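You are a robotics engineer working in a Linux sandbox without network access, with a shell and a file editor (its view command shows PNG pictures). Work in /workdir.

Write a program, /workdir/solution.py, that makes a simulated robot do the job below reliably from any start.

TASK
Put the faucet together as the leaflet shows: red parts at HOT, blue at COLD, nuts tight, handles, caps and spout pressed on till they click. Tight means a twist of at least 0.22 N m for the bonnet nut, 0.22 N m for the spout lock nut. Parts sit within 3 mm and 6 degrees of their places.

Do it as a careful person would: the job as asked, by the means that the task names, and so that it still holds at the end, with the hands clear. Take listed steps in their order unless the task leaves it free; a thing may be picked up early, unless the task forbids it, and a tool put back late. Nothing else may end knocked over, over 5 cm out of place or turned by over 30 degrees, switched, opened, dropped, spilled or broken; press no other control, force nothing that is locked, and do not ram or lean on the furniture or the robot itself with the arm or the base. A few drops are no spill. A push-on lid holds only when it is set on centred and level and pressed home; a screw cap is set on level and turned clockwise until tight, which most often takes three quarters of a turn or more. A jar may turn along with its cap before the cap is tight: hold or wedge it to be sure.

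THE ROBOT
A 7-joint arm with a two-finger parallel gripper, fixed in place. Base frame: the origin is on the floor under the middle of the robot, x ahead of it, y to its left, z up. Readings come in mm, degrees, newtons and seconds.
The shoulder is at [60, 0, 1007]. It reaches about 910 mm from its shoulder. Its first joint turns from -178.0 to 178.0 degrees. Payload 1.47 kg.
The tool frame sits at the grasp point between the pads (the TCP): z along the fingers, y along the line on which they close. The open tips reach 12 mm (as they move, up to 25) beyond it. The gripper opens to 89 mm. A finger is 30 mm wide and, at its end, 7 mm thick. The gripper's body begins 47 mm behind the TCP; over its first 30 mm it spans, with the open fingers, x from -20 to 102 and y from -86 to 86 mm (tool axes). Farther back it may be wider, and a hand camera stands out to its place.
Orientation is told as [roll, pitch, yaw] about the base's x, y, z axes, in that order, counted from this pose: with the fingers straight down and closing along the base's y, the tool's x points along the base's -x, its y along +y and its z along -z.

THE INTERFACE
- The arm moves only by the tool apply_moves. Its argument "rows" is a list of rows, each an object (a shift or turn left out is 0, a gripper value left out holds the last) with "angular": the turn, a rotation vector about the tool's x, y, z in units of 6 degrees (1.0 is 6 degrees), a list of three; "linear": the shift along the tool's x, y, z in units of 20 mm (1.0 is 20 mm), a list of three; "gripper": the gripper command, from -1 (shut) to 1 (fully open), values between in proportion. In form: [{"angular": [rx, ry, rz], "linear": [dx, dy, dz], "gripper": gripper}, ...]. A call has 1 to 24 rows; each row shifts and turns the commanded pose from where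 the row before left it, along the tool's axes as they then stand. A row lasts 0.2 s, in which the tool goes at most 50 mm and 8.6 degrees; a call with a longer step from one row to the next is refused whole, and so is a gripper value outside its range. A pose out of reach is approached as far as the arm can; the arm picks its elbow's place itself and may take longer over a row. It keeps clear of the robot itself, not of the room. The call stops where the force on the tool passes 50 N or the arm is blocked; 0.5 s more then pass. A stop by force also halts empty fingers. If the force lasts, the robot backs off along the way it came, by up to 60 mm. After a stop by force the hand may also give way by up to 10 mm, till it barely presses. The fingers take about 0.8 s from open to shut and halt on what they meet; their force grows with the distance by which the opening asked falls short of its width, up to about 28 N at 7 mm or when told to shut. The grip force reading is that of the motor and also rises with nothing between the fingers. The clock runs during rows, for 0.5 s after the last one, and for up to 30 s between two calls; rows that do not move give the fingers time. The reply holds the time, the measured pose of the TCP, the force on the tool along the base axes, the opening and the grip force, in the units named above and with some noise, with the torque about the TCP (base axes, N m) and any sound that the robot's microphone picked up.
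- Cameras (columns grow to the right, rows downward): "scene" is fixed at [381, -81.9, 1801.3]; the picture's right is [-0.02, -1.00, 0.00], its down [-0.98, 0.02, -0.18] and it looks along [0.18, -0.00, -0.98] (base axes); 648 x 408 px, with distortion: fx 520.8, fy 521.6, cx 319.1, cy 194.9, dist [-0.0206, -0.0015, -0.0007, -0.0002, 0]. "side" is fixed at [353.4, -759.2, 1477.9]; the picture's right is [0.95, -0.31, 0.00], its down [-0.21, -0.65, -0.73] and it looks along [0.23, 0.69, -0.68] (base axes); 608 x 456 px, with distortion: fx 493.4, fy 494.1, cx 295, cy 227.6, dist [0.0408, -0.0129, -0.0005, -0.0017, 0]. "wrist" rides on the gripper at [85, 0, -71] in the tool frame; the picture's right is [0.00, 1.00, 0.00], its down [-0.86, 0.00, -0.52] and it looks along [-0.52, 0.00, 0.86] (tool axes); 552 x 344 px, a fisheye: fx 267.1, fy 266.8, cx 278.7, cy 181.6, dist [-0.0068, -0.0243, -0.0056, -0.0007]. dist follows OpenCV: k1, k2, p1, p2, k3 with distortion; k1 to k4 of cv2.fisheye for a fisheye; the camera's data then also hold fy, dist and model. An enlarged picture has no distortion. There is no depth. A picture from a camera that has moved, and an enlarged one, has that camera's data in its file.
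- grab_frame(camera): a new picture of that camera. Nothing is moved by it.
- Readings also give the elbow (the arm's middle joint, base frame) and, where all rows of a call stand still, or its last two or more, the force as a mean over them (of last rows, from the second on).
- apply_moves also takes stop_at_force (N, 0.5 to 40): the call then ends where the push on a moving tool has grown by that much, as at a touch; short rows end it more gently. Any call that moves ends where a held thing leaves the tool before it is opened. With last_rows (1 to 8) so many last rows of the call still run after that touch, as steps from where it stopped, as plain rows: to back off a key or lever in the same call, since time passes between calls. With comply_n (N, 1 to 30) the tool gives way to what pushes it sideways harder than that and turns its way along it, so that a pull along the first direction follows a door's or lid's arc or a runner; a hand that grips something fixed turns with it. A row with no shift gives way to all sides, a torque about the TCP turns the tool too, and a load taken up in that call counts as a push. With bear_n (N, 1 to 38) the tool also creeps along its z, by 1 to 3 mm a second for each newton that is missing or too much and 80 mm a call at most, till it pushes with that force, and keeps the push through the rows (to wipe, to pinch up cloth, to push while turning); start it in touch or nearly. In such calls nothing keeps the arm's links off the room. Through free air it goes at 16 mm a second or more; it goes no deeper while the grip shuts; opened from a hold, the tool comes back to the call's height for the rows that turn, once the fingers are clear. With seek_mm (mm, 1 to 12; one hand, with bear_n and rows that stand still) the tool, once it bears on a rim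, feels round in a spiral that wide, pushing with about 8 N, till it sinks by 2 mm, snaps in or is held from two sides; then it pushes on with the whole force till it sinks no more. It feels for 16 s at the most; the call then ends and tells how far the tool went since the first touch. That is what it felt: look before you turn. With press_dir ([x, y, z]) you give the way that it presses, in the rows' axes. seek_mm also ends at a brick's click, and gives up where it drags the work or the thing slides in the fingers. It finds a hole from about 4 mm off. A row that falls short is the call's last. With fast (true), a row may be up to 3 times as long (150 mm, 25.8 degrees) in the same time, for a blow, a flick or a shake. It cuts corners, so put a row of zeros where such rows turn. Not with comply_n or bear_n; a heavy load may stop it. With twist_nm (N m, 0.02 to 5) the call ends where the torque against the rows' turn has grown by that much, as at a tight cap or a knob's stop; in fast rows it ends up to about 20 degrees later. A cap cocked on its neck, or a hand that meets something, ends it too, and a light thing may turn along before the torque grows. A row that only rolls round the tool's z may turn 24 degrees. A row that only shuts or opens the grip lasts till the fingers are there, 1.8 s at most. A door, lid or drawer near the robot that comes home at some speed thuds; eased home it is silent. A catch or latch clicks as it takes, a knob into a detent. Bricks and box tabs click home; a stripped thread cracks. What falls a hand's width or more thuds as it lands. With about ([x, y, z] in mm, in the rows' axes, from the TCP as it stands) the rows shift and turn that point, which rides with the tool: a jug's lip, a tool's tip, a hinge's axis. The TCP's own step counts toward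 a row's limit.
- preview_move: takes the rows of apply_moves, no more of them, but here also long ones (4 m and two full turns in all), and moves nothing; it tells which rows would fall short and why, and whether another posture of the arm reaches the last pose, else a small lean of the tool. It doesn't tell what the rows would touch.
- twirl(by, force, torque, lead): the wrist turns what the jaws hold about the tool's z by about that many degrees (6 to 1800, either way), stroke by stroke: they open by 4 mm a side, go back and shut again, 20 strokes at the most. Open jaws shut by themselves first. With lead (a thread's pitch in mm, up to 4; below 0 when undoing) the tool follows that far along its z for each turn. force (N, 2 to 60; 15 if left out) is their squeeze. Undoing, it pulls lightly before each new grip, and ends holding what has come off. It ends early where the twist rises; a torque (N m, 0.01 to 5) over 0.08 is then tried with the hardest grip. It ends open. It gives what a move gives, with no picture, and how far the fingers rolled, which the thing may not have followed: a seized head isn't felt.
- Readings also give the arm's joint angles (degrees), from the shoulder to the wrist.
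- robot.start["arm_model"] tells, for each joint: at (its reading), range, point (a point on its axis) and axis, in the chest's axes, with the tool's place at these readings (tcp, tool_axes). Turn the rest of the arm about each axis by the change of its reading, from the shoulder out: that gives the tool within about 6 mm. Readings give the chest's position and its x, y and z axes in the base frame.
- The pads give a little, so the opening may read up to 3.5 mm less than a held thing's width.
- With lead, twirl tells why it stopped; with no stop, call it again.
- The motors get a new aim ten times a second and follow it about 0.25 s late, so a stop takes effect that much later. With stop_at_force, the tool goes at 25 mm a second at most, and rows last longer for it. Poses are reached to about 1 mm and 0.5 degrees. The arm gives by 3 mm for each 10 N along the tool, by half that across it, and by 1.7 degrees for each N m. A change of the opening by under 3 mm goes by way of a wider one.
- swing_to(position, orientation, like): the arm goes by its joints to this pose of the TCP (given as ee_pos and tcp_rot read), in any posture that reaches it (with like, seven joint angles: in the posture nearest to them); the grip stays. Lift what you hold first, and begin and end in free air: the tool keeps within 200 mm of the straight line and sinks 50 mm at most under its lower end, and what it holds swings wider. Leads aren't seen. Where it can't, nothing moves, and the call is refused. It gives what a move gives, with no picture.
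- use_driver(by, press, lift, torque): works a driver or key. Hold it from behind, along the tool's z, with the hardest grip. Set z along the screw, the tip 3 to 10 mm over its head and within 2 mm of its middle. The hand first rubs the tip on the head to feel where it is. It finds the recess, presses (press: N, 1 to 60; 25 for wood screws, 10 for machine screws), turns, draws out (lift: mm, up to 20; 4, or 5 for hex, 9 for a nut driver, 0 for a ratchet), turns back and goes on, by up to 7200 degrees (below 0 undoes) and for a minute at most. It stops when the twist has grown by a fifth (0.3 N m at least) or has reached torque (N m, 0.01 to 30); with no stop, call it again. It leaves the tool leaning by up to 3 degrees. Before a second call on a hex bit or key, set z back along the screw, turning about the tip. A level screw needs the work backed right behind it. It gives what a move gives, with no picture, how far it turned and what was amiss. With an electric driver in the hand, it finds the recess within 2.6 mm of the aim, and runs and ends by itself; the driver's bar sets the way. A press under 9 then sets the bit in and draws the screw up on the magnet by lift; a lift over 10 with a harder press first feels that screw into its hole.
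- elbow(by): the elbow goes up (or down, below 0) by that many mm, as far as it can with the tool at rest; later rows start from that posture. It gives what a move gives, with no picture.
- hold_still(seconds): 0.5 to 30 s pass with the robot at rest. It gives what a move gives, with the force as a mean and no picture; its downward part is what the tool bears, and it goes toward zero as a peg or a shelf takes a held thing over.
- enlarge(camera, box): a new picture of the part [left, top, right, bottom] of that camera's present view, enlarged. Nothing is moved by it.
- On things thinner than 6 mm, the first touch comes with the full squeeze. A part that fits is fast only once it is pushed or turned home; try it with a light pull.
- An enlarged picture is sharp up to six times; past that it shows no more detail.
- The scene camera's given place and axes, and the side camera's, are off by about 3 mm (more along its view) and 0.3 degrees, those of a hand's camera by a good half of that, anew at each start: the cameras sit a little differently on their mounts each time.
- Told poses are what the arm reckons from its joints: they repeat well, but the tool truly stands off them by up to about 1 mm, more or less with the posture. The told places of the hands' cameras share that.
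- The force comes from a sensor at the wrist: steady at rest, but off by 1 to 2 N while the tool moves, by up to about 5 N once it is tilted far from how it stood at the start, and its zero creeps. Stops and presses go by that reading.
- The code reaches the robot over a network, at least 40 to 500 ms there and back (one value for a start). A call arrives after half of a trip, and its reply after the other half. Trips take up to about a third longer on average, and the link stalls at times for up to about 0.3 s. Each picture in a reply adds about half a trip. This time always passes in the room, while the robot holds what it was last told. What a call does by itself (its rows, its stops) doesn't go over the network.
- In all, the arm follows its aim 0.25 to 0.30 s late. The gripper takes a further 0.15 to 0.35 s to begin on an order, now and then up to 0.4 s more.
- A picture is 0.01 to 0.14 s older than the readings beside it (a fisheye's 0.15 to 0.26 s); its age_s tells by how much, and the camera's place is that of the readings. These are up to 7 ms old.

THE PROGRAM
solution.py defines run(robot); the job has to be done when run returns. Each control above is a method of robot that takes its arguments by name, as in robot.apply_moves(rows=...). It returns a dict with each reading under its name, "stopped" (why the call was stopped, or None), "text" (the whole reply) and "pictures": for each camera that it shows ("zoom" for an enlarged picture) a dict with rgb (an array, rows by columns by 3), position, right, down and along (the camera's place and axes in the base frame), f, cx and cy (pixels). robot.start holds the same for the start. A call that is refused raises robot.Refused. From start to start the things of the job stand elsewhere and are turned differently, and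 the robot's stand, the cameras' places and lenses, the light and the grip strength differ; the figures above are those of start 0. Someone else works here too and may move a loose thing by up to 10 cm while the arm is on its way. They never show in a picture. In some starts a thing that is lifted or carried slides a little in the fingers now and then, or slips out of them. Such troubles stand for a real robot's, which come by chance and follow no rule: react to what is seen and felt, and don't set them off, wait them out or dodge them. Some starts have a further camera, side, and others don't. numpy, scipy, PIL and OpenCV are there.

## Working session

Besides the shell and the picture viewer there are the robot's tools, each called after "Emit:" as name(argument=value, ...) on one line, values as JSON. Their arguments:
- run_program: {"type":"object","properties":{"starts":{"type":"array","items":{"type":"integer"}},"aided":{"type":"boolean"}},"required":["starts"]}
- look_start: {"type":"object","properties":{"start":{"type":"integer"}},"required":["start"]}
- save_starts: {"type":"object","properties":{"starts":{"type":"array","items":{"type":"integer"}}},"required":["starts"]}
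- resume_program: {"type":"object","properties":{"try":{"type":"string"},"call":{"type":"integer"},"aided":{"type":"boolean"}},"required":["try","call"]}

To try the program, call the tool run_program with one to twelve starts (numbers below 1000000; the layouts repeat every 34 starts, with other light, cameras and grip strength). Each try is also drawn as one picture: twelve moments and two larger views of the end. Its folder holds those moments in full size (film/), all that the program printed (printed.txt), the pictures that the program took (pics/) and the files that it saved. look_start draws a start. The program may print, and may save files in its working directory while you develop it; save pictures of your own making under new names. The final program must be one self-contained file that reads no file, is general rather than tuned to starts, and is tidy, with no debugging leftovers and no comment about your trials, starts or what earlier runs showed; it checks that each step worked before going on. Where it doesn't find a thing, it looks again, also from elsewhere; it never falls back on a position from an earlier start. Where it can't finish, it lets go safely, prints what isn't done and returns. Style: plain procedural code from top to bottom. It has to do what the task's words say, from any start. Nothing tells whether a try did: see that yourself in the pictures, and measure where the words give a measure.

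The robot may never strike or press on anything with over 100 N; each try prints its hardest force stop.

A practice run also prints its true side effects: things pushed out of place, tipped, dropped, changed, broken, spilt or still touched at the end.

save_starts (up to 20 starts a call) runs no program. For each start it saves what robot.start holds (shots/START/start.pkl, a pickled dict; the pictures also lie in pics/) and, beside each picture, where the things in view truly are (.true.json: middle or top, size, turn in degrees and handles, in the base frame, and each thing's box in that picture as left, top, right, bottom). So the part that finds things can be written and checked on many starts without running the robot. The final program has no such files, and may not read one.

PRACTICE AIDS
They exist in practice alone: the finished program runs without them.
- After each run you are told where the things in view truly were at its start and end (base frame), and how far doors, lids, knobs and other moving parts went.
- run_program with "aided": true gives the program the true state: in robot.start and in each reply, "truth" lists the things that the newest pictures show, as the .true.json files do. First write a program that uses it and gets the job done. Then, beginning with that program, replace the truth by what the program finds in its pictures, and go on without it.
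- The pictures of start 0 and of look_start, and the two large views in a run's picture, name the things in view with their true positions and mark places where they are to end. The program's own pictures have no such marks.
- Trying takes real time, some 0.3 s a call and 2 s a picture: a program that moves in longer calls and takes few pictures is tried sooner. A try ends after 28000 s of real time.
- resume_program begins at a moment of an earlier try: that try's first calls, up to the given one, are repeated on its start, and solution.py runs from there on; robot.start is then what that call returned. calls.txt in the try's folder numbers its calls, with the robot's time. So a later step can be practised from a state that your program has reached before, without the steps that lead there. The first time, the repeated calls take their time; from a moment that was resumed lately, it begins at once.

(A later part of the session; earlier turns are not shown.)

```bash
cd /workdir; ls runs | tail -15; for s in 102 104 105 106 108 109 110 111; do echo "== $s"; grep -n -i -E "pop|snap" runs/057_start$s/log.txt | tail -4 | cut -c1-160; done
```

```text
052_start68
053_start13
054_start13
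055_start46
056_start46
057_start102
057_start103
057_start104
057_start105
057_start106
057_start107
057_start108
057_start109
057_start110
057_start111
== 102
142:   904     ~ ['heard: snap'] F [ 0.8  0.3 -0.6] open 43.2 pose [   0.9 -100.7  875.8  -45.2    0.2]
154:   944     ~ ['heard: snap'] F [0.6 1.  0.9] open 17.2 pose [  0.5 102.1 898.8 137.9   0. ]
166:   983     ~ ['heard: snap'] F [2.4 1.  0.1] open 17.6 pose [   1.6 -100.8  899.9   12.     0.1]
211:  1105     ~ ['heard: snap'] F [5.1 0.8 4.6] open 20.8 pose [-17.2   0.3 949.7  -0.   18.3]
== 104
171:  1029     ~ ['heard: snap'] F [-4.  -0.5  0.3] open 42.9 pose [   0.1 -100.8  875.8  -44.9   -0.7]
182:  1061     ~ ['heard: snap'] F [-2.1 -1.8 -0.2] open 17.3 pose [   0.2  102.1  899.9 -146.8    0.3]
194:  1094     ~ ['heard: snap'] F [-1.1 -0.9  1.2] open 17.6 pose [   0.2 -100.4  899.9  -21.8    0.6]
223:  1184     ~ ['heard: snap'] F [ 5.2 -1.4 -2.1] open 20.8 pose [-12.4   1.5 952.4  -0.4  16.1]
== 105
132:   867     ~ ['heard: snap'] F [ 2.   2.4 -2.9] open 43.6 pose [  -1.9 -102.1  878.    44.5    9.8]
143:   896     ~ ['heard: snap'] F [ 1.1  0.  -0.1] open 17.2 pose [  0.5 103.4 899.9  -8.    0.6]
155:   925     ~ ['heard: snap'] F [ 1.6 -0.1 -1.3] open 17.6 pose [   0.6 -100.6  900.   -21.1    0.7]
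183:  1008     ~ ['heard: snap'] F [ 6.5 -1.1 -6.4] open 20.9 pose [-14.6   1.3 944.9  -0.1  22.7]
== 106
134:   828     ~ ['heard: snap'] F [ 1.6 -0.6 -1.2] open 43.2 pose [ -0.2 -99.4 875.  -45.2  -0.1]
145:   858     ~ ['heard: snap'] F [ 4.1  0.1 -0.1] open 17.7 pose [  0.8 103.3 900.1   2.2  -0.6]
157:   890     ~ ['heard: snap'] F [ 0.8 -0.2  0.6] open 17.7 pose [   1.8 -100.8  899.1  -28.     0.1]
185:   972     ~ ['heard: snap'] F [ 5.8 -0.3 -3.8] open 20.7 pose [-15.3   2.5 944.5  -0.7  22.9]
== 108
235:  1206     ~ ['heard: snap'] F [ 0.   0.1 -1.9] open 42.8 pose [   0.8 -100.1  874.7  -44.5   -0.4]
246:  1235     ~ ['heard: snap'] F [-0.2 -2.6  0.3] open 17.7 pose [  2.3 102.3 899.2 -43.7  -0.4]
263:  1309     ~ ['heard: snap'] F [ 1.5 -0.9  0.7] open 17.7 pose [   0.6 -100.   899.   -33.     0.8]
291:  1385     ~ ['heard: snap'] F [ 3.7 -2.9 -3. ] open 20.7 pose [-15.7   1.7 944.1   0.1  23. ]
== 109
147:   872     ~ ['heard: snap'] F [-5.1  2.7 10.5] open 0.0 pose [   0.6 -102.   896.5  -45.2   -0.7]
157:   931     ~ ['heard: snap'] F [ 0.9 -0.2  0.4] open 17.7 pose [  0.5 101.9 899.   -9.3   0.4]
169:   963     ~ ['heard: snap'] F [ 0.7 -0.4  0.5] open 16.8 pose [   0.3 -101.3  899.4  -19.4    0.4]
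198:  1046     ~ ['heard: snap'] F [ 2.4  0.6 -1.5] open 20.7 pose [-15.8   0.7 944.2   0.4  23.9]
== 110
134:   866     ~ ['heard: snap'] F [-0.7 -0.4 -1.5] open 45.2 pose [  -0.6 -102.6  875.8  -44.5    0.1]
145:   893     ~ ['heard: snap'] F [ 1.1 -1.1  0.3] open 17.2 pose [  0.5 101.8 899.9 -11.5   0.3]
157:   923     ~ ['heard: snap'] F [ 0.9 -0.9 -0.2] open 17.2 pose [  -0.  -101.7  899.9  -41.4    0.8]
185:  1004     ~ ['heard: snap'] F [ 7.  -0.9 -5.6] open 20.8 pose [-20.4   0.2 947.2   0.2  29.5]
== 111
170:  1062     ~ ['heard: snap'] F [ 2.  -0.3 -1.9] open 43.7 pose [ -2.2 -98.9 877.3 -44.6  10.8]
181:  1094     ~ ['heard: snap'] F [-1.1  0.1 -0.7] open 17.7 pose [  0.3 102.2 898.8  -4.8   0.8]
193:  1127     ~ ['heard: snap'] F [0.5 0.1 0.1] open 17.7 pose [   2.9 -103.7  902.7  -41.3   12.1]
221:  1205     ~ ['heard: snap'] F [ 5.9 -1.1 -3.7] open 20.8 pose [-30.7   0.8 952.2  -0.2  41.6]
```

```bash
cd /workdir; cat src/a_base.py src/b_space.py
```

```text
"""Puts the widespread faucet together as its leaflet shows.

Lengths are in mm and angles in degrees. Once the deck is found, places are told in its
frame: the origin is on the floor under the middle post, x points to the leaflet, y to the
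HOT side and z up. A pose of the hand is [x, y, z, heading, lean]: the TCP, the direction
in which the hand's camera stands out, and how far the fingers point that way.
"""
from collections import Counter
from itertools import product
from types import SimpleNamespace

import cv2
import numpy as np
from scipy.ndimage import maximum_filter1d, uniform_filter1d
from scipy.optimize import least_squares
from scipy.sparse import csr_matrix
from scipy.sparse.csgraph import dijkstra
from scipy.spatial import cKDTree
from scipy.spatial.transform import Rotation

TABLE = 740.0
DECK = 798.0
HOT, MIDDLE, COLD, ROD_HOLE = (0.0, 101.6), (0.0, 0.0), (0.0, -101.6), (38.0, 0.0)
FINGERS_DOWN = np.diag([-1.0, 1.0, -1.0])
UP = np.array([0.0, 0.0, 1.0])
WIDE_OPEN = 88.8

# What is known at the moment: the robot's readings, the deck's place and the parts.
S = SimpleNamespace()


class Trouble(Exception):
    """A step did not work."""


# ---------------------------------------------------------------- frames and robot calls

def about(axis, angle):
    return Rotation.from_euler(axis, angle, degrees=True).as_matrix()


def unit(vector):
    return vector / (np.linalg.norm(vector, axis=-1, keepdims=True) + 1e-12)


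def wrap(angle, period=360):
    return (angle + period / 2) % period - period / 2


def bearing(vector):
    return np.degrees(np.arctan2(vector[1], vector[0]))


def hand_axes(heading, lean):
    return about("z", heading + 180) @ FINGERS_DOWN @ about("y", lean)


def outward(place):
    """The direction from the shoulder to a place."""
    return bearing(place[:2] - S.shoulder[:2])


def make_pose(tcp, heading, lean):
    return np.r_[tcp, outward(tcp) + wrap(heading - outward(tcp)), lean]


def shifted(pose, shift):
    return pose + np.r_[shift, 0, 0]


def listen(reply):
    """Keeps track of whether the last thing heard was a part clicking home or popping loose."""
    home, loose = max(reply["text"].rfind("snap"), reply["text"].rfind("click")), reply["text"].rfind("pop")
    if home != loose:
        S.clicked = home > loose
    return reply


def note(reply):
    S.reply = listen(reply)
    S.opening = reply["opening"]
    S.shoulder = S.frame.T @ (np.add(reply["chest position"], [60, 0, 0]) - S.origin)
    S.tcp = S.frame.T @ (reply["ee_pos"] - S.origin)
    S.axes = S.frame.T @ about("xyz", reply["tcp_rot"]) @ FINGERS_DOWN
    S.force = S.frame.T @ reply["ft_force"]
    S.pose = make_pose(S.tcp, bearing(S.axes[:, 1]) + 90, np.degrees(np.arcsin(S.axes[2, 0])))
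    return reply


def move_frame(place, turn):
    """Puts the frame's origin at a place of the present frame and turns it."""
    S.origin = S.origin + S.frame @ [place[0], place[1], 0]
    S.frame = S.frame @ about("z", turn)
    note(S.reply)


def send(rows, **options):
    """Runs rows; True if they all ran."""
    for first in range(0, len(rows), 24):
        reply = note(S.robot.apply_moves(rows=rows[first:first + 24], **options))
        if reply["stopped"] or "out of reach" in reply["text"]:
            return False
    return True


def grip_value(opening):
    return float(np.clip(2 * opening / WIDE_OPEN - 1, -1, 1))


def set_grip(opening):
    send([{"gripper": grip_value(opening)}])


def nudge(shift, **options):
    """Shifts the hand by a few mm, however it is turned."""
    return send([{"linear": (S.axes.T @ shift / 20).tolist()}, {}, {}], **options)


def steps_between(start, end, pace):
    count = max(np.linalg.norm(end[:3] - start[:3]) / pace, np.linalg.norm(end[3:] - start[3:]) / 6.5)
    return np.linspace(start, end, int(count) + 2)[1:]


def rows_through(poses, widest_turn):
    rows, tcp, axes = [], S.tcp, S.axes
    for pose in poses:
        turn = Rotation.from_matrix(axes.T @ hand_axes(*pose[3:])).as_rotvec(degrees=True)
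        turn *= min(1, widest_turn / (np.linalg.norm(turn) + 1e-9))
        rows.append({"linear": (axes.T @ (pose[:3] - tcp) / 20).tolist(), "angular": (turn / 6).tolist()})
        tcp, axes = pose[:3], axes @ Rotation.from_rotvec(turn, degrees=True).as_matrix()
    return rows


def follow(poses, pace=35.0, rest=1, opening=None, **options):
    """Moves the hand through these poses, `pace` mm a row; True if nothing stopped it."""
    steps = np.vstack([steps_between(a, b, pace) for a, b in zip([S.pose, *poses], poses)])
    rows = rows_through(steps, 8.5) + [{} for _ in range(rest)]
    if opening is not None:
        rows[0]["gripper"] = grip_value(opening)
    return send(rows, **options)


def can_follow(poses):
    """Whether the arm gets through these poses from the posture that it is in."""
    some = [poses[k] for k in np.unique(np.linspace(0, len(poses) - 1, 24).round().astype(int))]
    return "fall short" not in listen(S.robot.preview_move(rows=rows_through(some, 180)))["text"]


def swing(pose):
    """Goes to a pose in free air by the joints, with the elbow upright; False if there is no way."""
    tcp = S.origin + S.frame @ pose[:3]
    turn = Rotation.from_matrix(S.frame @ hand_axes(*pose[3:]) @ FINGERS_DOWN).as_euler("xyz", degrees=True)
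    posture = [bearing(tcp - [60, 0, 0]), 0, 0, 100, 0, 70, outward(pose) - pose[3]]
    try:
        note(S.robot.swing_to(position=tcp.tolist(), orientation=turn.tolist(), like=[float(a) for a in posture]))
    except S.robot.Refused:
        return False
    return True


# ---------------------------------------------------------------- room to move

def block(x0, x1, y0, y1, top, bottom=TABLE):
    return [(x0 + x1) / 2, (y0 + y1) / 2, (x1 - x0) / 2, (y1 - y0) / 2, 0, bottom, top, 0]


def column(place, radius, top, bottom=TABLE):
    return [place[0], place[1], 0, 0, radius, bottom, top, 0]


def solids_of(part):
    """A part as balls, or as columns and balls if it is upright."""
    drums, balls = ([], balls_of(part)) if part.axes[2, 2] < 0.98 else (KINDS[part.kind].drums, limbs_of(part))
    return [column(part.foot, radius, part.foot[2] + top, part.foot[2] + bottom) for radius, bottom, top in drums] + \
        [[x, y, 0, 0, 0, z, z, radius] for x, y, z, radius in balls]


def solids(without=(), over=0.0):
    """All that stands on the table and is higher than `over`."""
    found = [block(-45, 56, -160, 160, 750.5), block(-38, 54, -142, 142, 786), block(-42, 54, -142, 142, DECK, 784),
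             column(HOT, 14, 822), column(COLD, 14, 822), column(MIDDLE, 14, 822), column(MIDDLE, 8.5, 858)]
    found += S.stands
    for part in S.loose + S.fitted:
        if not any(part is other for other in without):
            found += solids_of(part)
    found = np.array(found, np.float32)
    return found[found[:, 6] + found[:, 7] > over]


def sideways(x, y, things):
    """How far each place is from each solid's core, seen from above."""
    dx = np.abs(x[:, None] - things[:, 0]) - things[:, 2]
    dy = np.abs(y[:, None] - things[:, 1]) - things[:, 3]
    return np.hypot(np.maximum(dx, 0), np.maximum(dy, 0)) + np.minimum(np.maximum(dx, dy), 0) - things[:, 4]


def distances(points, things):
    """How far each point is from the nearest of the solids and the leaflet."""
    x, y, z = np.asarray(points, np.float32).T
    nearest = np.maximum(np.maximum((87 - x) * 0.866 + (z - TABLE) * 0.5, np.abs(y) - 217), z - 1010)
    things = things[things[:, 6] > z.min() - 60]
    if len(things):
        side, above = sideways(x, y, things), np.maximum(z[:, None] - things[:, 6], things[:, 5] - z[:, None])
        apart = np.where((side > 0) & (above > 0), np.hypot(side, above), np.maximum(side, above)) - things[:, 7]
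        nearest = np.minimum(nearest, apart.min(axis=1))
    return nearest


def tip_reach(opening):
    """How far the finger tips stand beyond the TCP."""
    return np.sqrt(55 ** 2 - (opening / 2 - 8) ** 2) - 29.5


def lattice(low, high, counts, radius):
    points = np.array(list(product(*[np.linspace(*span) for span in zip(low, high, counts)])))
    return np.c_[points, np.full(len(points), radius)]


def hand_balls(opening, trim=0.0):
    """The hand as balls [x, y, z, radius] in the tool's frame; they are generous unless trimmed."""
    tip, inner = tip_reach(opening), opening / 2
    elbow = np.interp(opening, [0, 31, 58, 89], [51, 66, 76, 86]) - 6
    elbow_z = np.interp(opening, [0, 31, 58, 89], [-39, -46, -56, -68])
    finger = np.vstack([
        lattice([-16, inner, tip - 7], [16, inner + 7, tip], [7, 2, 2], 0),
        lattice([-16, inner, tip - 38], [16, inner + 13, tip - 7], [5, 2, 5], 0),
        np.linspace([0, inner + 10, tip - 46, 11], [0, elbow, elbow_z, 10], 6),
        np.linspace([0, elbow, elbow_z, 10], [0, 40, -100, 14], 5)])
    body = np.vstack([
        lattice([-14, -44, -54], [22, 44, -54], [4, 8, 1], 10),
        lattice([-14, -39, -105], [18, 39, -70], [2, 5, 3], 16),
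        lattice([-49, -10, -114], [-40, 10, -88], [2, 3, 3], 11),
        np.linspace([0, 0, -130, 44], [0, 0, -280, 56], 6),
        np.linspace([35, 0, -125, 15], [85, 0, -92, 15], 5),
        [[92, 0, -80, 23]]])
    balls = np.vstack([finger, finger * [1, -1, 1, 1], body])
    return np.c_[balls[:, :3], np.maximum(balls[:, 3] - trim, 0)]


def room(pose, balls, things):
    """The least gap between the hand at a pose and the things about it."""
    points = pose[:3] + balls[:, :3] @ hand_axes(*pose[3:]).T
    return (distances(points, things) - balls[:, 3]).min()


def reachable(pose, leeway=0):
    """Whether the arm gets to a pose without stretching fully or winding up its wrist."""
    along = hand_axes(*pose[3:])[:, 2]
    wrist = pose[:3] - 247 * along - S.shoulder
    ahead = wrist @ along
    span = np.hypot(ahead, np.linalg.norm(wrist - ahead * along) - 76)
    return span < 636 + leeway and np.hypot(*wrist[:2]) > 170 and abs(pose[3] - outward(pose)) < 160


def clear_height(pose, balls, things, gap):
    """How high the TCP must be for the hand to pass over all that is under it."""
    x, y, z = np.float32(balls[:, :3] @ hand_axes(*pose[3:]).T + [pose[0], pose[1], 0]).T
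    radius = np.float32(balls[:, 3] + gap)
    over = (radius[:, None] + things[:, 7]) ** 2 - np.maximum(sideways(x, y, things), 0) ** 2
    heights = np.where(over > 0, things[:, 6] + np.sqrt(np.abs(over)), TABLE + radius[:, None]).max(axis=1)
    over = radius ** 2 - np.maximum(np.abs(y) - 217, 0) ** 2
    leaflet = np.minimum(TABLE + (x - 87) * 1.732 + np.sqrt(np.abs(over)), 1010) + np.sqrt(np.abs(over))
    return (np.maximum(heights, leaflet * (over > 0)) - z).max()


def cheapest_track(start, goal, least_height):
    """The poses on the way between two that stays lowest, and away from the table's edges."""
    low, high = np.minimum(start, goal)[:2] - [130, 90], np.maximum(start, goal)[:2] + [50, 90]
    cells = np.vstack([start[:2], goal[:2], list(product(np.arange(low[0], high[0], 14), np.arange(low[1], high[1], 14)))])
    come, left = (np.linalg.norm(cells - pose[:2], axis=1)[:, None] for pose in (start, goal))
    poses = start + (goal - start) * come / (come + left + 1e-9)
    poses[:, :2] = cells
    poses[:, 2] = [least_height(pose) for pose in poses]
    near_edge, behind_deck = (cells[:, 0] < -205) | (np.abs(cells[:, 1]) > 285), cells[:, 0] > 40
    costs = 1 + ((poses[:, 2] - poses[:, 2].min()) / 14) ** 1.5 + 3 * near_edge + 30 * behind_deck
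    costs += [1e4 * (not reachable(pose)) + 100 * (not reachable(shifted(pose, [6, 0, 30]))) for pose in poses]
    a, b = cKDTree(cells).query_pairs(21, output_type="ndarray").T
    links = csr_matrix(((np.linalg.norm(cells[a] - cells[b], axis=1) + 0.1) * (costs[a] + costs[b]), (a, b)), (len(cells),) * 2)
    towards, track = dijkstra(links, directed=False, indices=1, return_predecessors=True)[1], [0]
    while track[-1] != 1:
        track.append(towards[track[-1]])
    return [start, *uniform_filter1d(poses[track], 3, axis=0)[1:-1], goal]


def drawn_in(pose):
    return shifted(pose, about("z", outward(pose)) @ [-70, 0, 0])


def plan_route(start, goal, opening):
    """Poses that lead to a goal over all that is in the way, or None; a held part is carried low, with room to sag."""
    openings = np.linspace(S.opening, opening, int(abs(opening - S.opening) / 30) + 2)
    balls, things = np.vstack([hand_balls(width) for width in openings[bool(S.held):]]), solids()
    if S.held:
        balls = np.vstack([balls, balls_of(S.held)])
    else:
        things = np.vstack([things, np.float32(block(-900, 900, -900, 900, TABLE + 58))])
    for gap, manner in product((10, 5), ("lowest", "drawn in") if S.held else ("straight", "drawn in", "lowest")):
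        raised = things + np.float32([0, 0, 0, 0, 0, 0, 12 * (S.held is not None and gap == 10), 0])

        def least_height(pose):
            return max(clear_height(pose, balls, raised, gap), 0 if S.held else pose[2])

        track = [start, drawn_in(start), drawn_in(goal), goal] if manner == "drawn in" else [start, goal]
        if manner == "lowest":
            track = cheapest_track(start, goal, least_height)
        poses = np.vstack([start] + [steps_between(a, b, 22 if S.held else 36) for a, b in zip(track, track[1:])])
        between = [least_height((a + b) / 2) for a, b in zip(poses, poses[1:])]
        poses[:, 2] = maximum_filter1d([least_height(pose) for pose in poses], 3)
        poses[:, 2] = np.max([poses[:, 2], between + [0], [0] + between], axis=0)
        poses[0, 2], poses[-1, 2] = max(poses[0, 2], start[2]), max(poses[-1, 2], goal[2])
        plumb = np.vstack([steps_between(start, poses[0], 10), steps_between(goal, poses[-1], 10)])
        if all(reachable(pose, 5) for pose in poses[len(poses) // 8:]) and \
                all(room(pose, balls, solids()) > min(room(start, balls, solids()) - 2, 0) for pose in plumb):
            route = [start, *poses, goal]
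            return [b for a, b in zip(route, route[1:]) if np.abs(b - a).max() > 0.5] or [goal]
    return None


def travel(goal, opening=None):
    """Takes the hand to a pose; if it is stopped, the way that it came is its way out."""
    start, route = S.pose, plan_route(S.pose, goal, S.opening if opening is None else opening)
    if route is None:
        raise Trouble("no free way for the hand")
    if not follow(route, 22 if S.held else 37, 2, opening):
        passed = np.argmin([np.linalg.norm(pose - S.pose) for pose in route])
        S.way_out = [start, *route[:passed]][::-1][:4]
        raise Trouble("the arm was stopped on its way")


def home():
    """A pose high over the front of the table."""
    return make_pose(np.array([-180, 0, 1070.0]), outward(np.zeros(3)), 0)


def can_travel(goal, opening, *then):
    """Whether there is a way to a goal, and on through further poses, that the arm can follow."""
    route = plan_route(S.pose, goal, opening)
    return route is not None and can_follow([*route, *then])


def upright():
    _, _, upper_arm, _, forearm, wrist, _ = S.reply["joint angles"]
    return abs(upper_arm) < 60 and abs(forearm) < 100 and wrist > 10


def right_posture():
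    """Brings the arm back into its upright posture if its elbow has wandered or its wrist has flipped."""
    if upright():
        return
    for _ in range(2):
        for x, (turn, lean) in product((-180, -100), ((0, 0), (0, 55), (S.pose[3] - outward(S.pose), S.pose[4]), (60, 30), (-60, 30))):
            place = np.array([x, np.clip(S.pose[1], -120, 120), 1060])
            pose = make_pose(place, outward(place) + turn, lean)
            if can_travel(pose, S.opening):
                travel(pose)
                if swing(home()) or (swing(pose) and swing(home())):
                    return
        note(S.robot.elbow(by=300))
    raise Trouble("the arm could not be brought upright")
```

```bash
cd /workdir; cat src/c_see.py src/d_parts.py
```

```text
# ---------------------------------------------------------------- cameras

def view_of(picture, on_hand):
    """A picture with its camera in the deck's frame."""
    eye = S.frame.T @ (picture["position"] - S.origin)
    axes = np.array([picture["right"], picture["down"], picture["along"]]) @ S.frame
    rgb = cv2.GaussianBlur(picture["rgb"].astype(np.float32), (0, 0), 0.8) * np.float32(S.balance if on_hand else 1)
    view = SimpleNamespace(
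        rgb=rgb, eye=eye, axes=axes, hand=S.axes,
        focus=np.array([picture["f"], picture.get("fy", picture["f"])]), centre=np.array([picture["cx"], picture["cy"]]),
        model=picture.get("model"), dist=picture.get("dist"))
    return remounted(view, S.mount) if on_hand else view


def remounted(view, error):
    """A view of the hand's camera, shifted and turned by an error told in the tool's frame."""
    turn = Rotation.from_rotvec(view.hand @ error[3:6], degrees=True).as_matrix()
    return SimpleNamespace(**{**vars(view), "eye": view.eye + view.hand @ error[:3], "axes": view.axes @ turn.T})


def project(view, points):
    local = (points - view.eye) @ view.axes.T
    flat = local[..., :2] / np.maximum(local[..., 2:], 1e-3)
    radius = np.linalg.norm(flat, axis=-1, keepdims=True) + 1e-9
    if view.model == "fisheye":
        angle = np.arctan(radius)
        flat = flat / radius * angle * np.polyval([*view.dist[::-1], 1], angle ** 2)
    elif view.model:
        flat = flat * np.polyval([view.dist[1], view.dist[0], 1], np.minimum(radius, 1.2) ** 2)
    return flat * view.focus + view.centre


def sample(image, pixels):
    """The image's values at these pixels, zero outside of it."""
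    pixels = np.clip(pixels, -9, 9999).astype(np.float32)
    grid = pixels.reshape(-1, pixels.shape[-2], 2)
    return cv2.remap(image, grid, None, cv2.INTER_LINEAR).reshape(*pixels.shape[:-1], -1)


def in_picture(view, pixels):
    return ((pixels > 2) & (pixels < np.array(view.rgb.shape[1::-1]) - 3)).all(axis=-1)


def grab(camera):
    return view_of(listen(S.robot.grab_frame(camera=camera))["pictures"][camera], camera == "wrist")


def zoom(points):
    """An enlarged picture of the hand's camera that shows these points."""
    pixels = project(S.lens, (np.asarray(points) - S.tcp) @ S.axes)
    low, high = pixels.min(axis=0), pixels.max(axis=0)
    size = np.array(S.lens.rgb.shape[1::-1])
    middle, half = np.clip((low + high) / 2, 30, size - 30), np.maximum((high - low) / 2 + 4, 30)
    box = np.r_[np.maximum(middle - half, 0), np.minimum(middle + half, size)]
    reply = listen(S.robot.enlarge(camera="wrist", box=[int(side) for side in box]))
    return view_of(reply["pictures"]["zoom"], True)


def around(place, radius):
    """Points on the outline of a ball, as the hand's camera sees it."""
    return place + radius * np.vstack([S.axes @ S.lens.axes[:2].T @ [a, b] for a, b in ((1, 0), (-1, 0), (0, 1), (0, -1))])


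def rays_to(eye, points):
    """Points on the first stretch of the way from each of these points to the camera."""
    return points[:, None] + np.linspace(5, 140, 46)[:, None] * unit(eye - points)[:, None]


def in_sight(eye, points, things, gap=1.5):
    """Which points are not hidden by these solids."""
    return distances(rays_to(eye, points).reshape(-1, 3), things).reshape(len(points), -1).min(axis=1) > gap


def past_fingers(eye, points):
    """Which points are not hidden by the fingers."""
    x, y, z = np.moveaxis((rays_to(eye, points) - S.tcp) @ S.axes, -1, 0)
    aside = np.abs(y) - S.opening / 2
    return ~((np.abs(x) < 17) & (aside > -0.7) & (aside < 18) & (z < tip_reach(S.opening) + 2)).any(axis=1)


def look_at(place, distance, turn=0.0, slant=0.0, screens=None):
    """Brings the hand's camera to look at a place past any screens, `slant` off the vertical from the side `turn` if it can."""
    right_posture()
    things, balls = solids(), hand_balls(WIDE_OPEN)
    wanted = about("z", outward(place) + turn) @ about("y", slant) @ -UP
    options = []
    for side, lean in product(range(-120, 121, 20), range(-12, 63, 6)):
        axes = hand_axes(outward(place) + side, lean)
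        sight = axes @ about("y", -18) @ UP
        pose = make_pose(place - distance * sight - axes @ S.lens.eye, outward(place) + side, lean)
        hidden = screens is not None and not in_sight(place - distance * sight, place[None], screens)[0]
        options.append((np.linalg.norm(sight - wanted) + abs(side - turn) / 600 + 2 * hidden, pose))
    for _, pose in sorted(options, key=lambda option: option[0]):
        if reachable(pose) and room(pose, balls, things) > 20 and can_travel(pose, WIDE_OPEN):
            travel(pose, WIDE_OPEN)
            return
    raise Trouble("no place to look from")


# ---------------------------------------------------------------- fitting outlines to edges

def circle(centre, radius, start=0, end=360, count=36):
    """Points of a level circle, each with its tangent."""
    angles = np.radians(start + (end - start) * (np.arange(count) + 0.5) / count)
    spokes = np.c_[np.cos(angles), np.sin(angles), 0 * angles]
    return np.c_[centre + radius * spokes, np.cross(UP, spokes)]


def line(start, end, count=10):
    points = np.linspace(start, end, count + 2)[1:-1]
    return np.c_[points, np.tile(unit(np.subtract(end, start)), (count, 1))]


def placed(outline, origin, axes):
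    return np.c_[outline[:, :3] @ axes.T + origin, outline[:, 3:] @ axes.T]


def find_edges(view, outline, reach):
    """The strongest edges within `reach` of an outline: pixels, and normals in mm a pixel (zero if none)."""
    pixels = project(view, outline[:, :3])
    along = unit(project(view, outline[:, :3] + 0.1 * outline[:, 3:]) - pixels)
    normals = along[:, ::-1] * [1, -1]
    scale = view.focus[0] / np.mean((outline[:, :3] - view.eye) @ view.axes[2])
    half = int(np.clip(2 * reach * scale, 4, 120))
    offsets = np.arange(-half, half + 1) / 2
    probes = pixels[:, None] + offsets[:, None] * normals[:, None]
    colours = np.sqrt(sample(view.rgb, probes) * 255 + 200)
    slope = np.linalg.norm(colours[:, 2:] - colours[:, :-2], axis=2)
    best = (slope * (1 - 0.5 * np.abs(offsets[1:-1]) / offsets[-1])).argmax(axis=1)
    inner = np.clip(best, 1, slope.shape[1] - 2)
    before, peak, after = (slope[np.arange(len(best)), inner + step] for step in (-1, 0, 1))
    offset = offsets[inner + 1] + 0.25 * np.clip((before - after) / np.minimum(before - 2 * peak + after, -1e-6), -2, 2)
    good = in_picture(view, probes).all(axis=1) & (peak > 2.5) & (best == inner)
    return pixels + offset[:, None] * normals, normals / scale * good[:, None]


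def fit(model, start, reaches, spread):
    """Fits a model, which gives (view, outline) pairs for its values, to the pictures' edges.

    `spread` tells how far each value may be expected to be from its start. Gives the values
    and the share of the outlines' points that lie on an edge.
    """
    start = values = np.array(start, float)
    for reach in reaches:
        edges = [find_edges(view, outline, reach) for view, outline in model(values)]

        def misses(values):
            return np.concatenate([((project(view, outline[:, :3]) - pixels) * normals).sum(axis=1)
                                   for (view, outline), (pixels, normals) in zip(model(values), edges)])

        def costs(values):
            soft = reach / 5
            miss = misses(values) / soft
            return np.r_[np.sign(miss) * np.sqrt(np.log1p(miss ** 2)), 2 * (values - start) / spread]

        values = least_squares(costs, values, max_nfev=8).x
    pixel = np.concatenate([np.linalg.norm(normals, axis=1) for _, normals in edges])
    return values, np.mean((np.abs(misses(values)) < 0.3 + 0.9 * pixel) & (pixel > 0))


def edge_field(view, place, blur):
    """The way the edges run at each pixel, as a doubled angle that weighs 1 on clear edges."""
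    scale = view.focus[0] / ((place - view.eye) @ view.axes[2])
    colours = cv2.GaussianBlur(np.sqrt(view.rgb * 255 + 200), (0, 0), max(0.5 * blur * scale, 0.3))
    dy, dx = (slope * scale * blur for slope in np.gradient(colours, axis=(0, 1)))
    strength = (dx * dx + dy * dy).sum(axis=2) + 30
    field = np.dstack([(dy * dy - dx * dx).sum(axis=2), -2 * (dx * dy).sum(axis=2)]) / strength[..., None]
    return cv2.GaussianBlur(field.astype(np.float32), (0, 0), max(0.5 * blur * scale, 0.3))


def match(view, field, outline, shifts):
    """How well an outline lies on the edges for each of these shifts of it."""
    pixels = project(view, outline[:, :3])
    x, y = unit(project(view, outline[:, :3] + 0.1 * outline[:, 3:]) - pixels).T
    found = sample(field, project(view, shifts.reshape(-1, 1, 3) + outline[:, :3]))
    return (found * np.c_[x * x - y * y, 2 * x * y]).sum(axis=2).mean(axis=1).reshape(shifts.shape[:-1])


# ---------------------------------------------------------------- the deck

def shades(colours):
    """How red, blue and white colours are."""
    red, green, blue = np.moveaxis(colours, -1, 0)
    total = red + green + blue + 30
    return (red - 1.5 * green) / total, (blue - red) / total, colours.min(axis=-1) / (colours.max(axis=-1) + 40)


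def level_grid(xs, ys, height):
    x, y = np.meshgrid(xs, ys, indexing="ij")
    return np.stack([x, y, np.full(x.shape, height)], axis=-1)


def deck_top():
    """Points on the plain white of the deck."""
    return level_grid(np.linspace(-22, 46, 5), [-134, -60, -45, 45, 60, 134], DECK).reshape(-1, 3)


def spot_deck(view, middle, span):
    """The deck's place and turn from a red and a blue label on a white top, or None."""
    grid = level_grid(middle[0] + np.arange(-span, span, 2.0), middle[1] + np.arange(-span, span, 2.0), DECK)
    red, blue, _ = shades(sample(view.rgb, project(view, grid)))
    labels = []
    for mask in (red > 0.1, blue > 0.04):
        count, blobs, stats, _ = cv2.connectedComponentsWithStats(mask.astype(np.uint8))
        labels.append([grid[blobs == k].mean(axis=0) for k in range(1, count) if 20 < stats[k, 4] < 400])
    beside = level_grid(np.linspace(-30, 40, 5), [-175, -160, 160, 175], DECK).reshape(-1, 3)
    best, best_score = None, 0.12
    for hot, cold in product(*labels):
        misfit = abs(np.linalg.norm(hot - cold) - 203)
        if misfit < 14:
            turn = bearing(hot - cold) - 90
            origin = (hot + cold) / 2 + about("z", turn) @ [35, 0, -DECK]
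            on, off = (shades(sample(view.rgb, project(view, origin + points @ about("z", turn).T)))[2]
                       for points in (deck_top(), beside))
            score = np.percentile(on, 20) - np.median(off) - misfit / 200
            if score > best_score:
                best, best_score = (origin, turn), score
    return best


def deck_outline():
    corners = [(-39.8, -15), (-30, -15), (-30, 15), (-39.8, 15)]
    lines = [line([-41.8, -80, DECK], [-41.8, 80, DECK], 24), line([54.2, -140, DECK], [54.2, 140, DECK], 30),
             circle([*ROD_HOLE, DECK], 3.65, count=12), circle([*MIDDLE, 858], 6.55, count=16)]
    for _, y in (HOT, COLD):
        lines += [line([a[0], y + a[1], DECK], [b[0], y + b[1], DECK], 6) for a, b in zip(corners, corners[1:] + corners)]
        lines += [line([-42, 141.9 * np.sign(y), DECK], [54, 141.9 * np.sign(y), DECK], 14), circle([0, y, 822], 10.4, count=20)]
    return np.vstack(lines)


def search_deck():
    """Looks for the deck with the fixed cameras, and then with the hand's from several sides."""
    fixed = [camera for camera in ("scene", "side") if camera in S.robot.start["pictures"]]
    for direction in (None, 0, 50, -50, 100, -100):
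        if direction is not None:
            swing(make_pose(S.shoulder + about("z", direction) @ [330, 0, 130], direction, 40))
        for camera in fixed + ["wrist"]:
            found = spot_deck(grab(camera), S.shoulder + [200, 0, 0], 800)
            if found:
                return found
    raise Trouble("the deck was not found")


def measure_deck():
    """Finds the deck, makes it the frame, and learns how the hand's camera sits."""
    move_frame(*search_deck())
    centre = np.array([0, 0, DECK])
    swing(make_pose(np.array([-150, 0, 1080.0]), outward(centre), 10))
    outline, views = deck_outline(), []
    for turn, slant, distance in ((0, 0, 330), (-80, 20, 270), (80, 20, 270)):
        look_at(centre + [-25, 0, 0], distance, turn, slant)
        if not views:
            found = spot_deck(grab("wrist"), centre, 220)
            if not found:
                raise Trouble("the deck was not found again from near by")
            move_frame(*found)
        views.append(zoom(np.vstack([outline[:, :3] + shift for shift in ([9, 9, 0], [-9, -9, 0])])))

    def model(values):
        deck = placed(outline, np.r_[values[6:8], 0], about("z", values[8]))
        return [(remounted(view, values), deck) for view in views]

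    field, shifts = edge_field(views[0], centre, 1.5), level_grid(*[np.arange(-14, 15, 1.5)] * 2, 0)
    scores = {turn: match(views[0], field, placed(outline, 0, about("z", turn)), shifts) for turn in np.arange(-7, 7.1, 0.7)}
    turn = max(scores, key=lambda turn: scores[turn].max())
    start = np.r_[np.zeros(6), shifts.reshape(-1, 3)[scores[turn].argmax(), :2], turn]
    values, share = fit(model, start, (5, 3, 2, 1), np.array([2, 2, 2, 0.3, 0.3, 0.3, 9, 9, 3]))
    if share < 0.5:
        raise Trouble("the deck could not be measured")
    white = np.median(sample(views[0].rgb, project(views[0], deck_top())), axis=0)
    S.mount, S.balance = values[:6], white.mean() / white
    move_frame(values[6:8], values[8])


def begin(robot):
    S.robot, S.origin, S.frame, S.mount, S.balance = robot, np.zeros(3), np.eye(3), np.zeros(6), np.ones(3)
    S.loose, S.fitted, S.stands, S.rack_holes, S.way_out, S.backdrop = [], [], [], np.zeros((0, 3)), [], []
    S.held, S.next_lean, S.clicked, S.off_centre, S.homes = None, None, False, [0.0], {}
    note(robot.hold_still(seconds=0.5))
    S.lens = grab("wrist")
    S.lens.eye, S.lens.axes = (S.lens.eye - S.tcp) @ S.axes, S.lens.axes @ S.axes


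# ---------------------------------------------------------------- the parts

def spout_curve(angles):
    """Points on the middle line of the spout's bend, from its foot; 0 is over the socket."""
    angles = np.radians(angles)
    return np.c_[45 * np.cos(angles) - 45, 0 * angles, 78.2 + 45 * np.sin(angles)]


def kind(drums, lines, rims, walls=(), limbs=(), period=None, *, grip, shade, rests, holds):
    """A kind of part; heights count from its foot.

    drums: (radius, bottom, top) of the cylinders that it is made of, and limbs: its tubes, as
    rows of balls. lines: (radius, height) of its bores and bands. rims: (radius, height, arc)
    of the circles that show best when it stands, the arc being 1 for the side near the camera,
    -1 for the far side and 0 for all round. walls: the cylinders whose sides show then.
    period: the turn after which it looks the same, if it is not round.
    grip: the width that the fingers close on, the lowest and highest that their tips may end,
    and the middle of the grip over the tips. rests: the (tilt, roll) in which it can lie if it
    has fallen over. holds: the (width, height, distance from its axis) at which it is held then.
    """
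    core = np.vstack([[0, 0, 0], [0, 0, drums[-1][2]], *[limb[:, :3] for limb in limbs]])
    radius = 28.5 if period == 90 else max(drums)[0]
    return SimpleNamespace(
        drums=drums, lines=lines, rims=rims, walls=walls, limbs=limbs, period=period, shade=shade, holds=holds,
        rests=[(0, 0), *rests], width=grip[0], low=grip[1], high=grip[2], rise=grip[3], radius=radius, length=core[:, 2].max(),
        middle=(core.min(axis=0) + core.max(axis=0)) / 2, size=np.hypot(np.hypot(*np.ptp(core, axis=0)[::2]) / 2, radius))


ARMS = [np.c_[np.outer([14, 16.5, 19, 21.5, 24], about("z", turn)[:, 0]) + 17.5 * UP, [3.3, 3.5, 4.0, 4.9, 5.4]]
        for turn in (0, 90, 180, 270)]
BEND = [np.c_[np.vstack([np.outer([66, 72], UP), spout_curve(np.linspace(0, 172, 31))]), [10.5] * 33]]
KINDS = {
    "ring": kind([(27, 0, 8)], [(14.85, 0), (14.85, 8)], [(14.85, 8, 0), (26.7, 7.8, -1), (26.75, 0.2, 1)],
                 grip=(54, 1, 4.6, 3), shade="dark", rests=[(90, 0)], holds=[(54, 4, 0)]),
    "cartridge": kind([(9, 0, 32), (4, 32, 62)], [(9, 6), (9, 24)],
                      [(8.7, 31.8, 0), (2.8, 62, 0), (8.75, 24, 1), (8.75, 6, 1)], [(4, 36, 60)],
                      grip=(8, 36, 48, 11), shade="own", rests=[(90, 0)], holds=[(18, 22, 0), (18, 27, 0), (8, 50, 0)]),
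    "bonnet nut": kind([(17.6, 0, 22)], [(15.2, 0), (5, 22)], [(5, 21.8, 0), (17.6, 20.6, 0)],
                       grip=(35, 5, 13, 7), shade="gold", rests=[(90, 0), (180, 0)], holds=[(35, 11, 0), (35, 15, 0)]),
    "lock nut": kind([(17.6, 0, 12)], [(14.55, 0), (14.55, 12)], [(14.55, 12, 0), (17.6, 12, -1)],
                     grip=(35, 2, 7.5, 4), shade="pale", rests=[(90, 0)], holds=[(35, 7, 0)]),
    "bell": kind([(26, 0, 4), (22.25, 4, 35)], [(20, 0), (5.3, 35)], [(5.3, 35, 0), (22, 34.3, 0)],
                 grip=(44.5, 14, 24, 9), shade="pale", rests=[(97, 0), (180, 0)], holds=[(44.5, 23, 0), (44.5, 28, 0), (52, 2, 0)]),
    "collar": kind([(26, 0, 4), (22.25, 4, 22)], [(20, 0), (9.3, 22)], [(9.3, 22, 0), (22, 21.4, 0)],
                   grip=(44.5, 8, 14, 6), shade="pale", rests=[(102, 0), (180, 0)], holds=[(44.5, 18, 0), (52, 2, 0)]),
    "handle": kind([(11, 0, 26)], [(4.5, 0), (5.15, 26)], [(5.15, 26, 0), (10.5, 26, 0)], [], ARMS, 90,
                   grip=(43.2, 5, 8.5, 11), shade="pale", rests=[(55, 45), (180, 45)], holds=[(44, 17.5, 16.5), (44, 17.5, -16.5)]),
    "cap": kind([(4.5, 0, 6), (8.8, 6, 14)], [], [(8.65, 12.85, -1), (8.75, 6, 1)],
                grip=(17.6, 6.8, 9.3, 3), shade="own", rests=[(46, 0), (90, 0), (180, 0)], holds=[(17.6, 10, 0), (17.6, 7.5, 0)]),
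    "rod": kind([(3, 0, 110), (7.5, 110, 122)], [], [(7.1, 121.6, -1), (2.9, 1.2, 1), (7.35, 110.2, 1)],
                [(3, 3, 50), (3, 56, 100)], grip=(15, 103, 114, 8), shade="pale", rests=[(87.6, 0)], holds=[(15, 116, 0)]),
    "spout": kind([(14, 0, 61)], [(9, 0)], [(14, 0.2, 1), (14, 59.5, 1), (11, 64, 1)], [(14, 2, 58)], BEND, 360,
                  grip=(21, 0, 0, 0), shade="pale", rests=[(92, 90), (92, -90)], holds=[(21, 73, 0), (21, 77, 0)]),
}

# The rests, each with its height, of a part that has come down on another one.
PROPPED = [((24, 0), 0), ((0, 0), 11)]

# The rims and walls of what the parts are put on; heights count from the deck.
MATES = {
    "valve": ([(10.4, 24, 0), (13.6, 23.8, -1)], []),
    "post": ([(6.55, 60, 0)], [(8.5, 36, 56)]),
    "stem": ([(2.8, 62, 0)], [(4, 46, 60)]),
    "hub": ([(5.15, 74, 0), (10.5, 74, 0)], []),
    "hole": ([(3.65, 0, 0)], []),
}

# (shade, radius, height) of circles on each kind of part; "own" is red or blue.
LOOKS = {
    "ring": [("dark", 24, 8), ("dark", 18, 8), ("lit", 3, 0)],
    "cartridge": [("own", 6.6, 32), ("metal", 1.2, 62)],
    "bonnet nut": [("gold", 11, 22), ("dark", 2.2, 22)],
    "lock nut": [("pale", 16.2, 12), ("not pale", 4, 0)],
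    "bell": [("pale", 9, 35), ("pale", 16, 35), ("dark", 2.2, 35)],
    "collar": [("pale", 12.5, 22), ("not pale", 6, 22)],
    "handle": [("pale", 7.8, 26)],
    "cap": [("own", 6, 14), ("own", 1.5, 14)],
}


def make_part(name, foot, turn=0.0, colour=None):
    """An upright part. It is sure till it is missed at its place; ground is the level that it rests on."""
    return SimpleNamespace(kind=name, colour=colour, foot=np.array(foot, float), axes=about("z", turn),
                           ground=foot[2], sure=True, fallen=False, score=0.6)


def moved(part, origin, axes):
    """The part as it is told in a frame in which its present frame has this origin and these axes."""
    return SimpleNamespace(**{**vars(part), "foot": origin + axes @ part.foot, "axes": axes @ part.axes})


def middle_of(part):
    return part.foot + part.axes @ KINDS[part.kind].middle


def limbs_of(part):
    balls = np.vstack([np.zeros((0, 4)), *[limb[::2] for limb in KINDS[part.kind].limbs]])
    return np.c_[part.foot + balls[:, :3] @ part.axes.T, balls[:, 3]]


def balls_of(part):
    """A part as balls [x, y, z, radius]."""
    points = np.vstack([circle([0, 0, height], radius - 3, count=int(radius / 3) ** 2 // 6 + 4)[:, :3]
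                        for radius, bottom, top in KINDS[part.kind].drums
                        for height in np.linspace(bottom + 3, top - 3, int((top - bottom) / 14) + 2)])
    return np.vstack([np.c_[part.foot + points @ part.axes.T, [3] * len(points)], limbs_of(part)])


def top_of(part):
    """The point over a part's middle that is as high as the part."""
    return np.r_[middle_of(part)[:2], (balls_of(part) @ [0, 0, 1, 1]).max()]


def underside(part):
    """The height of a part's lowest point."""
    x, y, z = part.axes[:, 2]
    rims = [part.foot[2] + height * z - radius * np.hypot(x, y) for radius, *ends in KINDS[part.kind].drums for height in ends]
    return min([*rims, *(limbs_of(part) @ [0, 0, 1, -1])])


def resting(name, colour, place, tilt, roll, turn):
    """A part that rests with its middle over a place on the ground, its top tilted the way of `turn`."""
    part = moved(make_part(name, np.zeros(3), roll, colour), 0, about("z", turn) @ about("y", tilt))
    part.foot, part.ground, part.fallen = place - [*middle_of(part)[:2], underside(part)], place[2], tilt > 0
    return part


def tube(points, radius, eye):
    """The two sides of a tube along these points as seen from `eye`, but for where it is seen end on."""
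    across = np.cross(unit(np.gradient(points, axis=0)), unit(points - eye))
    sides = [points + sign * unit(across) * np.reshape(radius, (-1, 1)) for sign in (1, -1)]
    shown = np.linalg.norm(across, axis=1) > np.minimum(radius / 25, 0.35)
    return np.vstack([np.c_[side, unit(np.gradient(side, axis=0))][shown] for side in sides])


def socket_outline(spout, eye):
    """The front of the spout's socket as the camera sees it from over the bend."""
    eye = (eye - spout.foot) @ spout.axes
    turn = np.degrees(np.arccos(14 / max(eye[0], 14)))
    lines = [circle([0, 0, 54], 14, sign * turn, sign * 100, int((100 - turn) / 5)) for sign in (1, -1)]
    if turn > 10:
        lines.append(circle([0, 0, 0.3], 14, -turn, turn, int(turn / 3)))
        lines += [line(side, side + 54 * UP, int(turn / 8)) for side in circle([0, 0, 0], 14, -2 * turn, 2 * turn, 2)[:, :3]]
    if eye[0] > 10:
        lines.append(circle([0, 0, 66], 11, -50, 50, 12))
    return placed(np.vstack(lines), spout.foot, spout.axes)


def full_outline(part, eye):
    """All the edges that a part shows to a camera at `eye`, whichever way it is turned."""
    spec, eye = KINDS[part.kind], (eye - part.foot) @ part.axes
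    circles = spec.lines + [(radius, height) for radius, *ends in spec.drums for height in ends
                            if not any(height in other[1:] and other[0] > radius for other in spec.drums)]
    lines = [circle([0, 0, height], radius - 0.15, count=int(1.6 * radius) + 8) for radius, height in circles]
    lines += [tube(np.linspace([0, 0, bottom + 1], [0, 0, top - 1], int((top - bottom) / 4) + 2), radius, eye)
              for radius, bottom, top in spec.drums]
    outline = np.vstack(lines + [tube(limb[:, :3], limb[:, 3], eye) for limb in spec.limbs])
    x, y, z = np.moveaxis(outline[:, None, :3] + np.geomspace(1, 50, 14)[:, None] * unit(eye - outline[:, None, :3]), -1, 0)
    hidden = [(np.hypot(x, y) < radius - 0.5) & (z > bottom + 0.3) & (z < top - 0.3) for radius, bottom, top in spec.drums]
    return placed(outline[~np.any(hidden, axis=(0, 2))], part.foot, part.axes)


def outline_of(part, eye=None):
    """The best edges that a part shows to a camera at `eye`; without one, the rims that show from any side."""
    if part.fallen:
        return full_outline(part, eye)
    rims, walls = MATES.get(part.kind) or (KINDS[part.kind].rims, KINDS[part.kind].walls)
    if eye is None:
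        lines = [circle([0, 0, height], radius, count=24) for radius, height, arc in rims if arc <= 0]
        return placed(np.vstack(lines), part.foot, part.axes)
    eye, lines = (eye - part.foot) @ part.axes, []
    for radius, height, arc in rims:
        middle, half = bearing(eye) + 180 * (arc < 0), 80 if arc else 180
        lines.append(circle([0, 0, height], radius, middle - half, middle + half, 20 if arc else 36))
    lines += [tube(np.linspace([0, 0, low], [0, 0, top], 8), radius, eye) for radius, low, top in walls]
    if part.kind in KINDS:
        lines += [tube(limb[:, :3], limb[:, 3], eye) for limb in KINDS[part.kind].limbs]
    return placed(np.vstack(lines), part.foot, part.axes)
```

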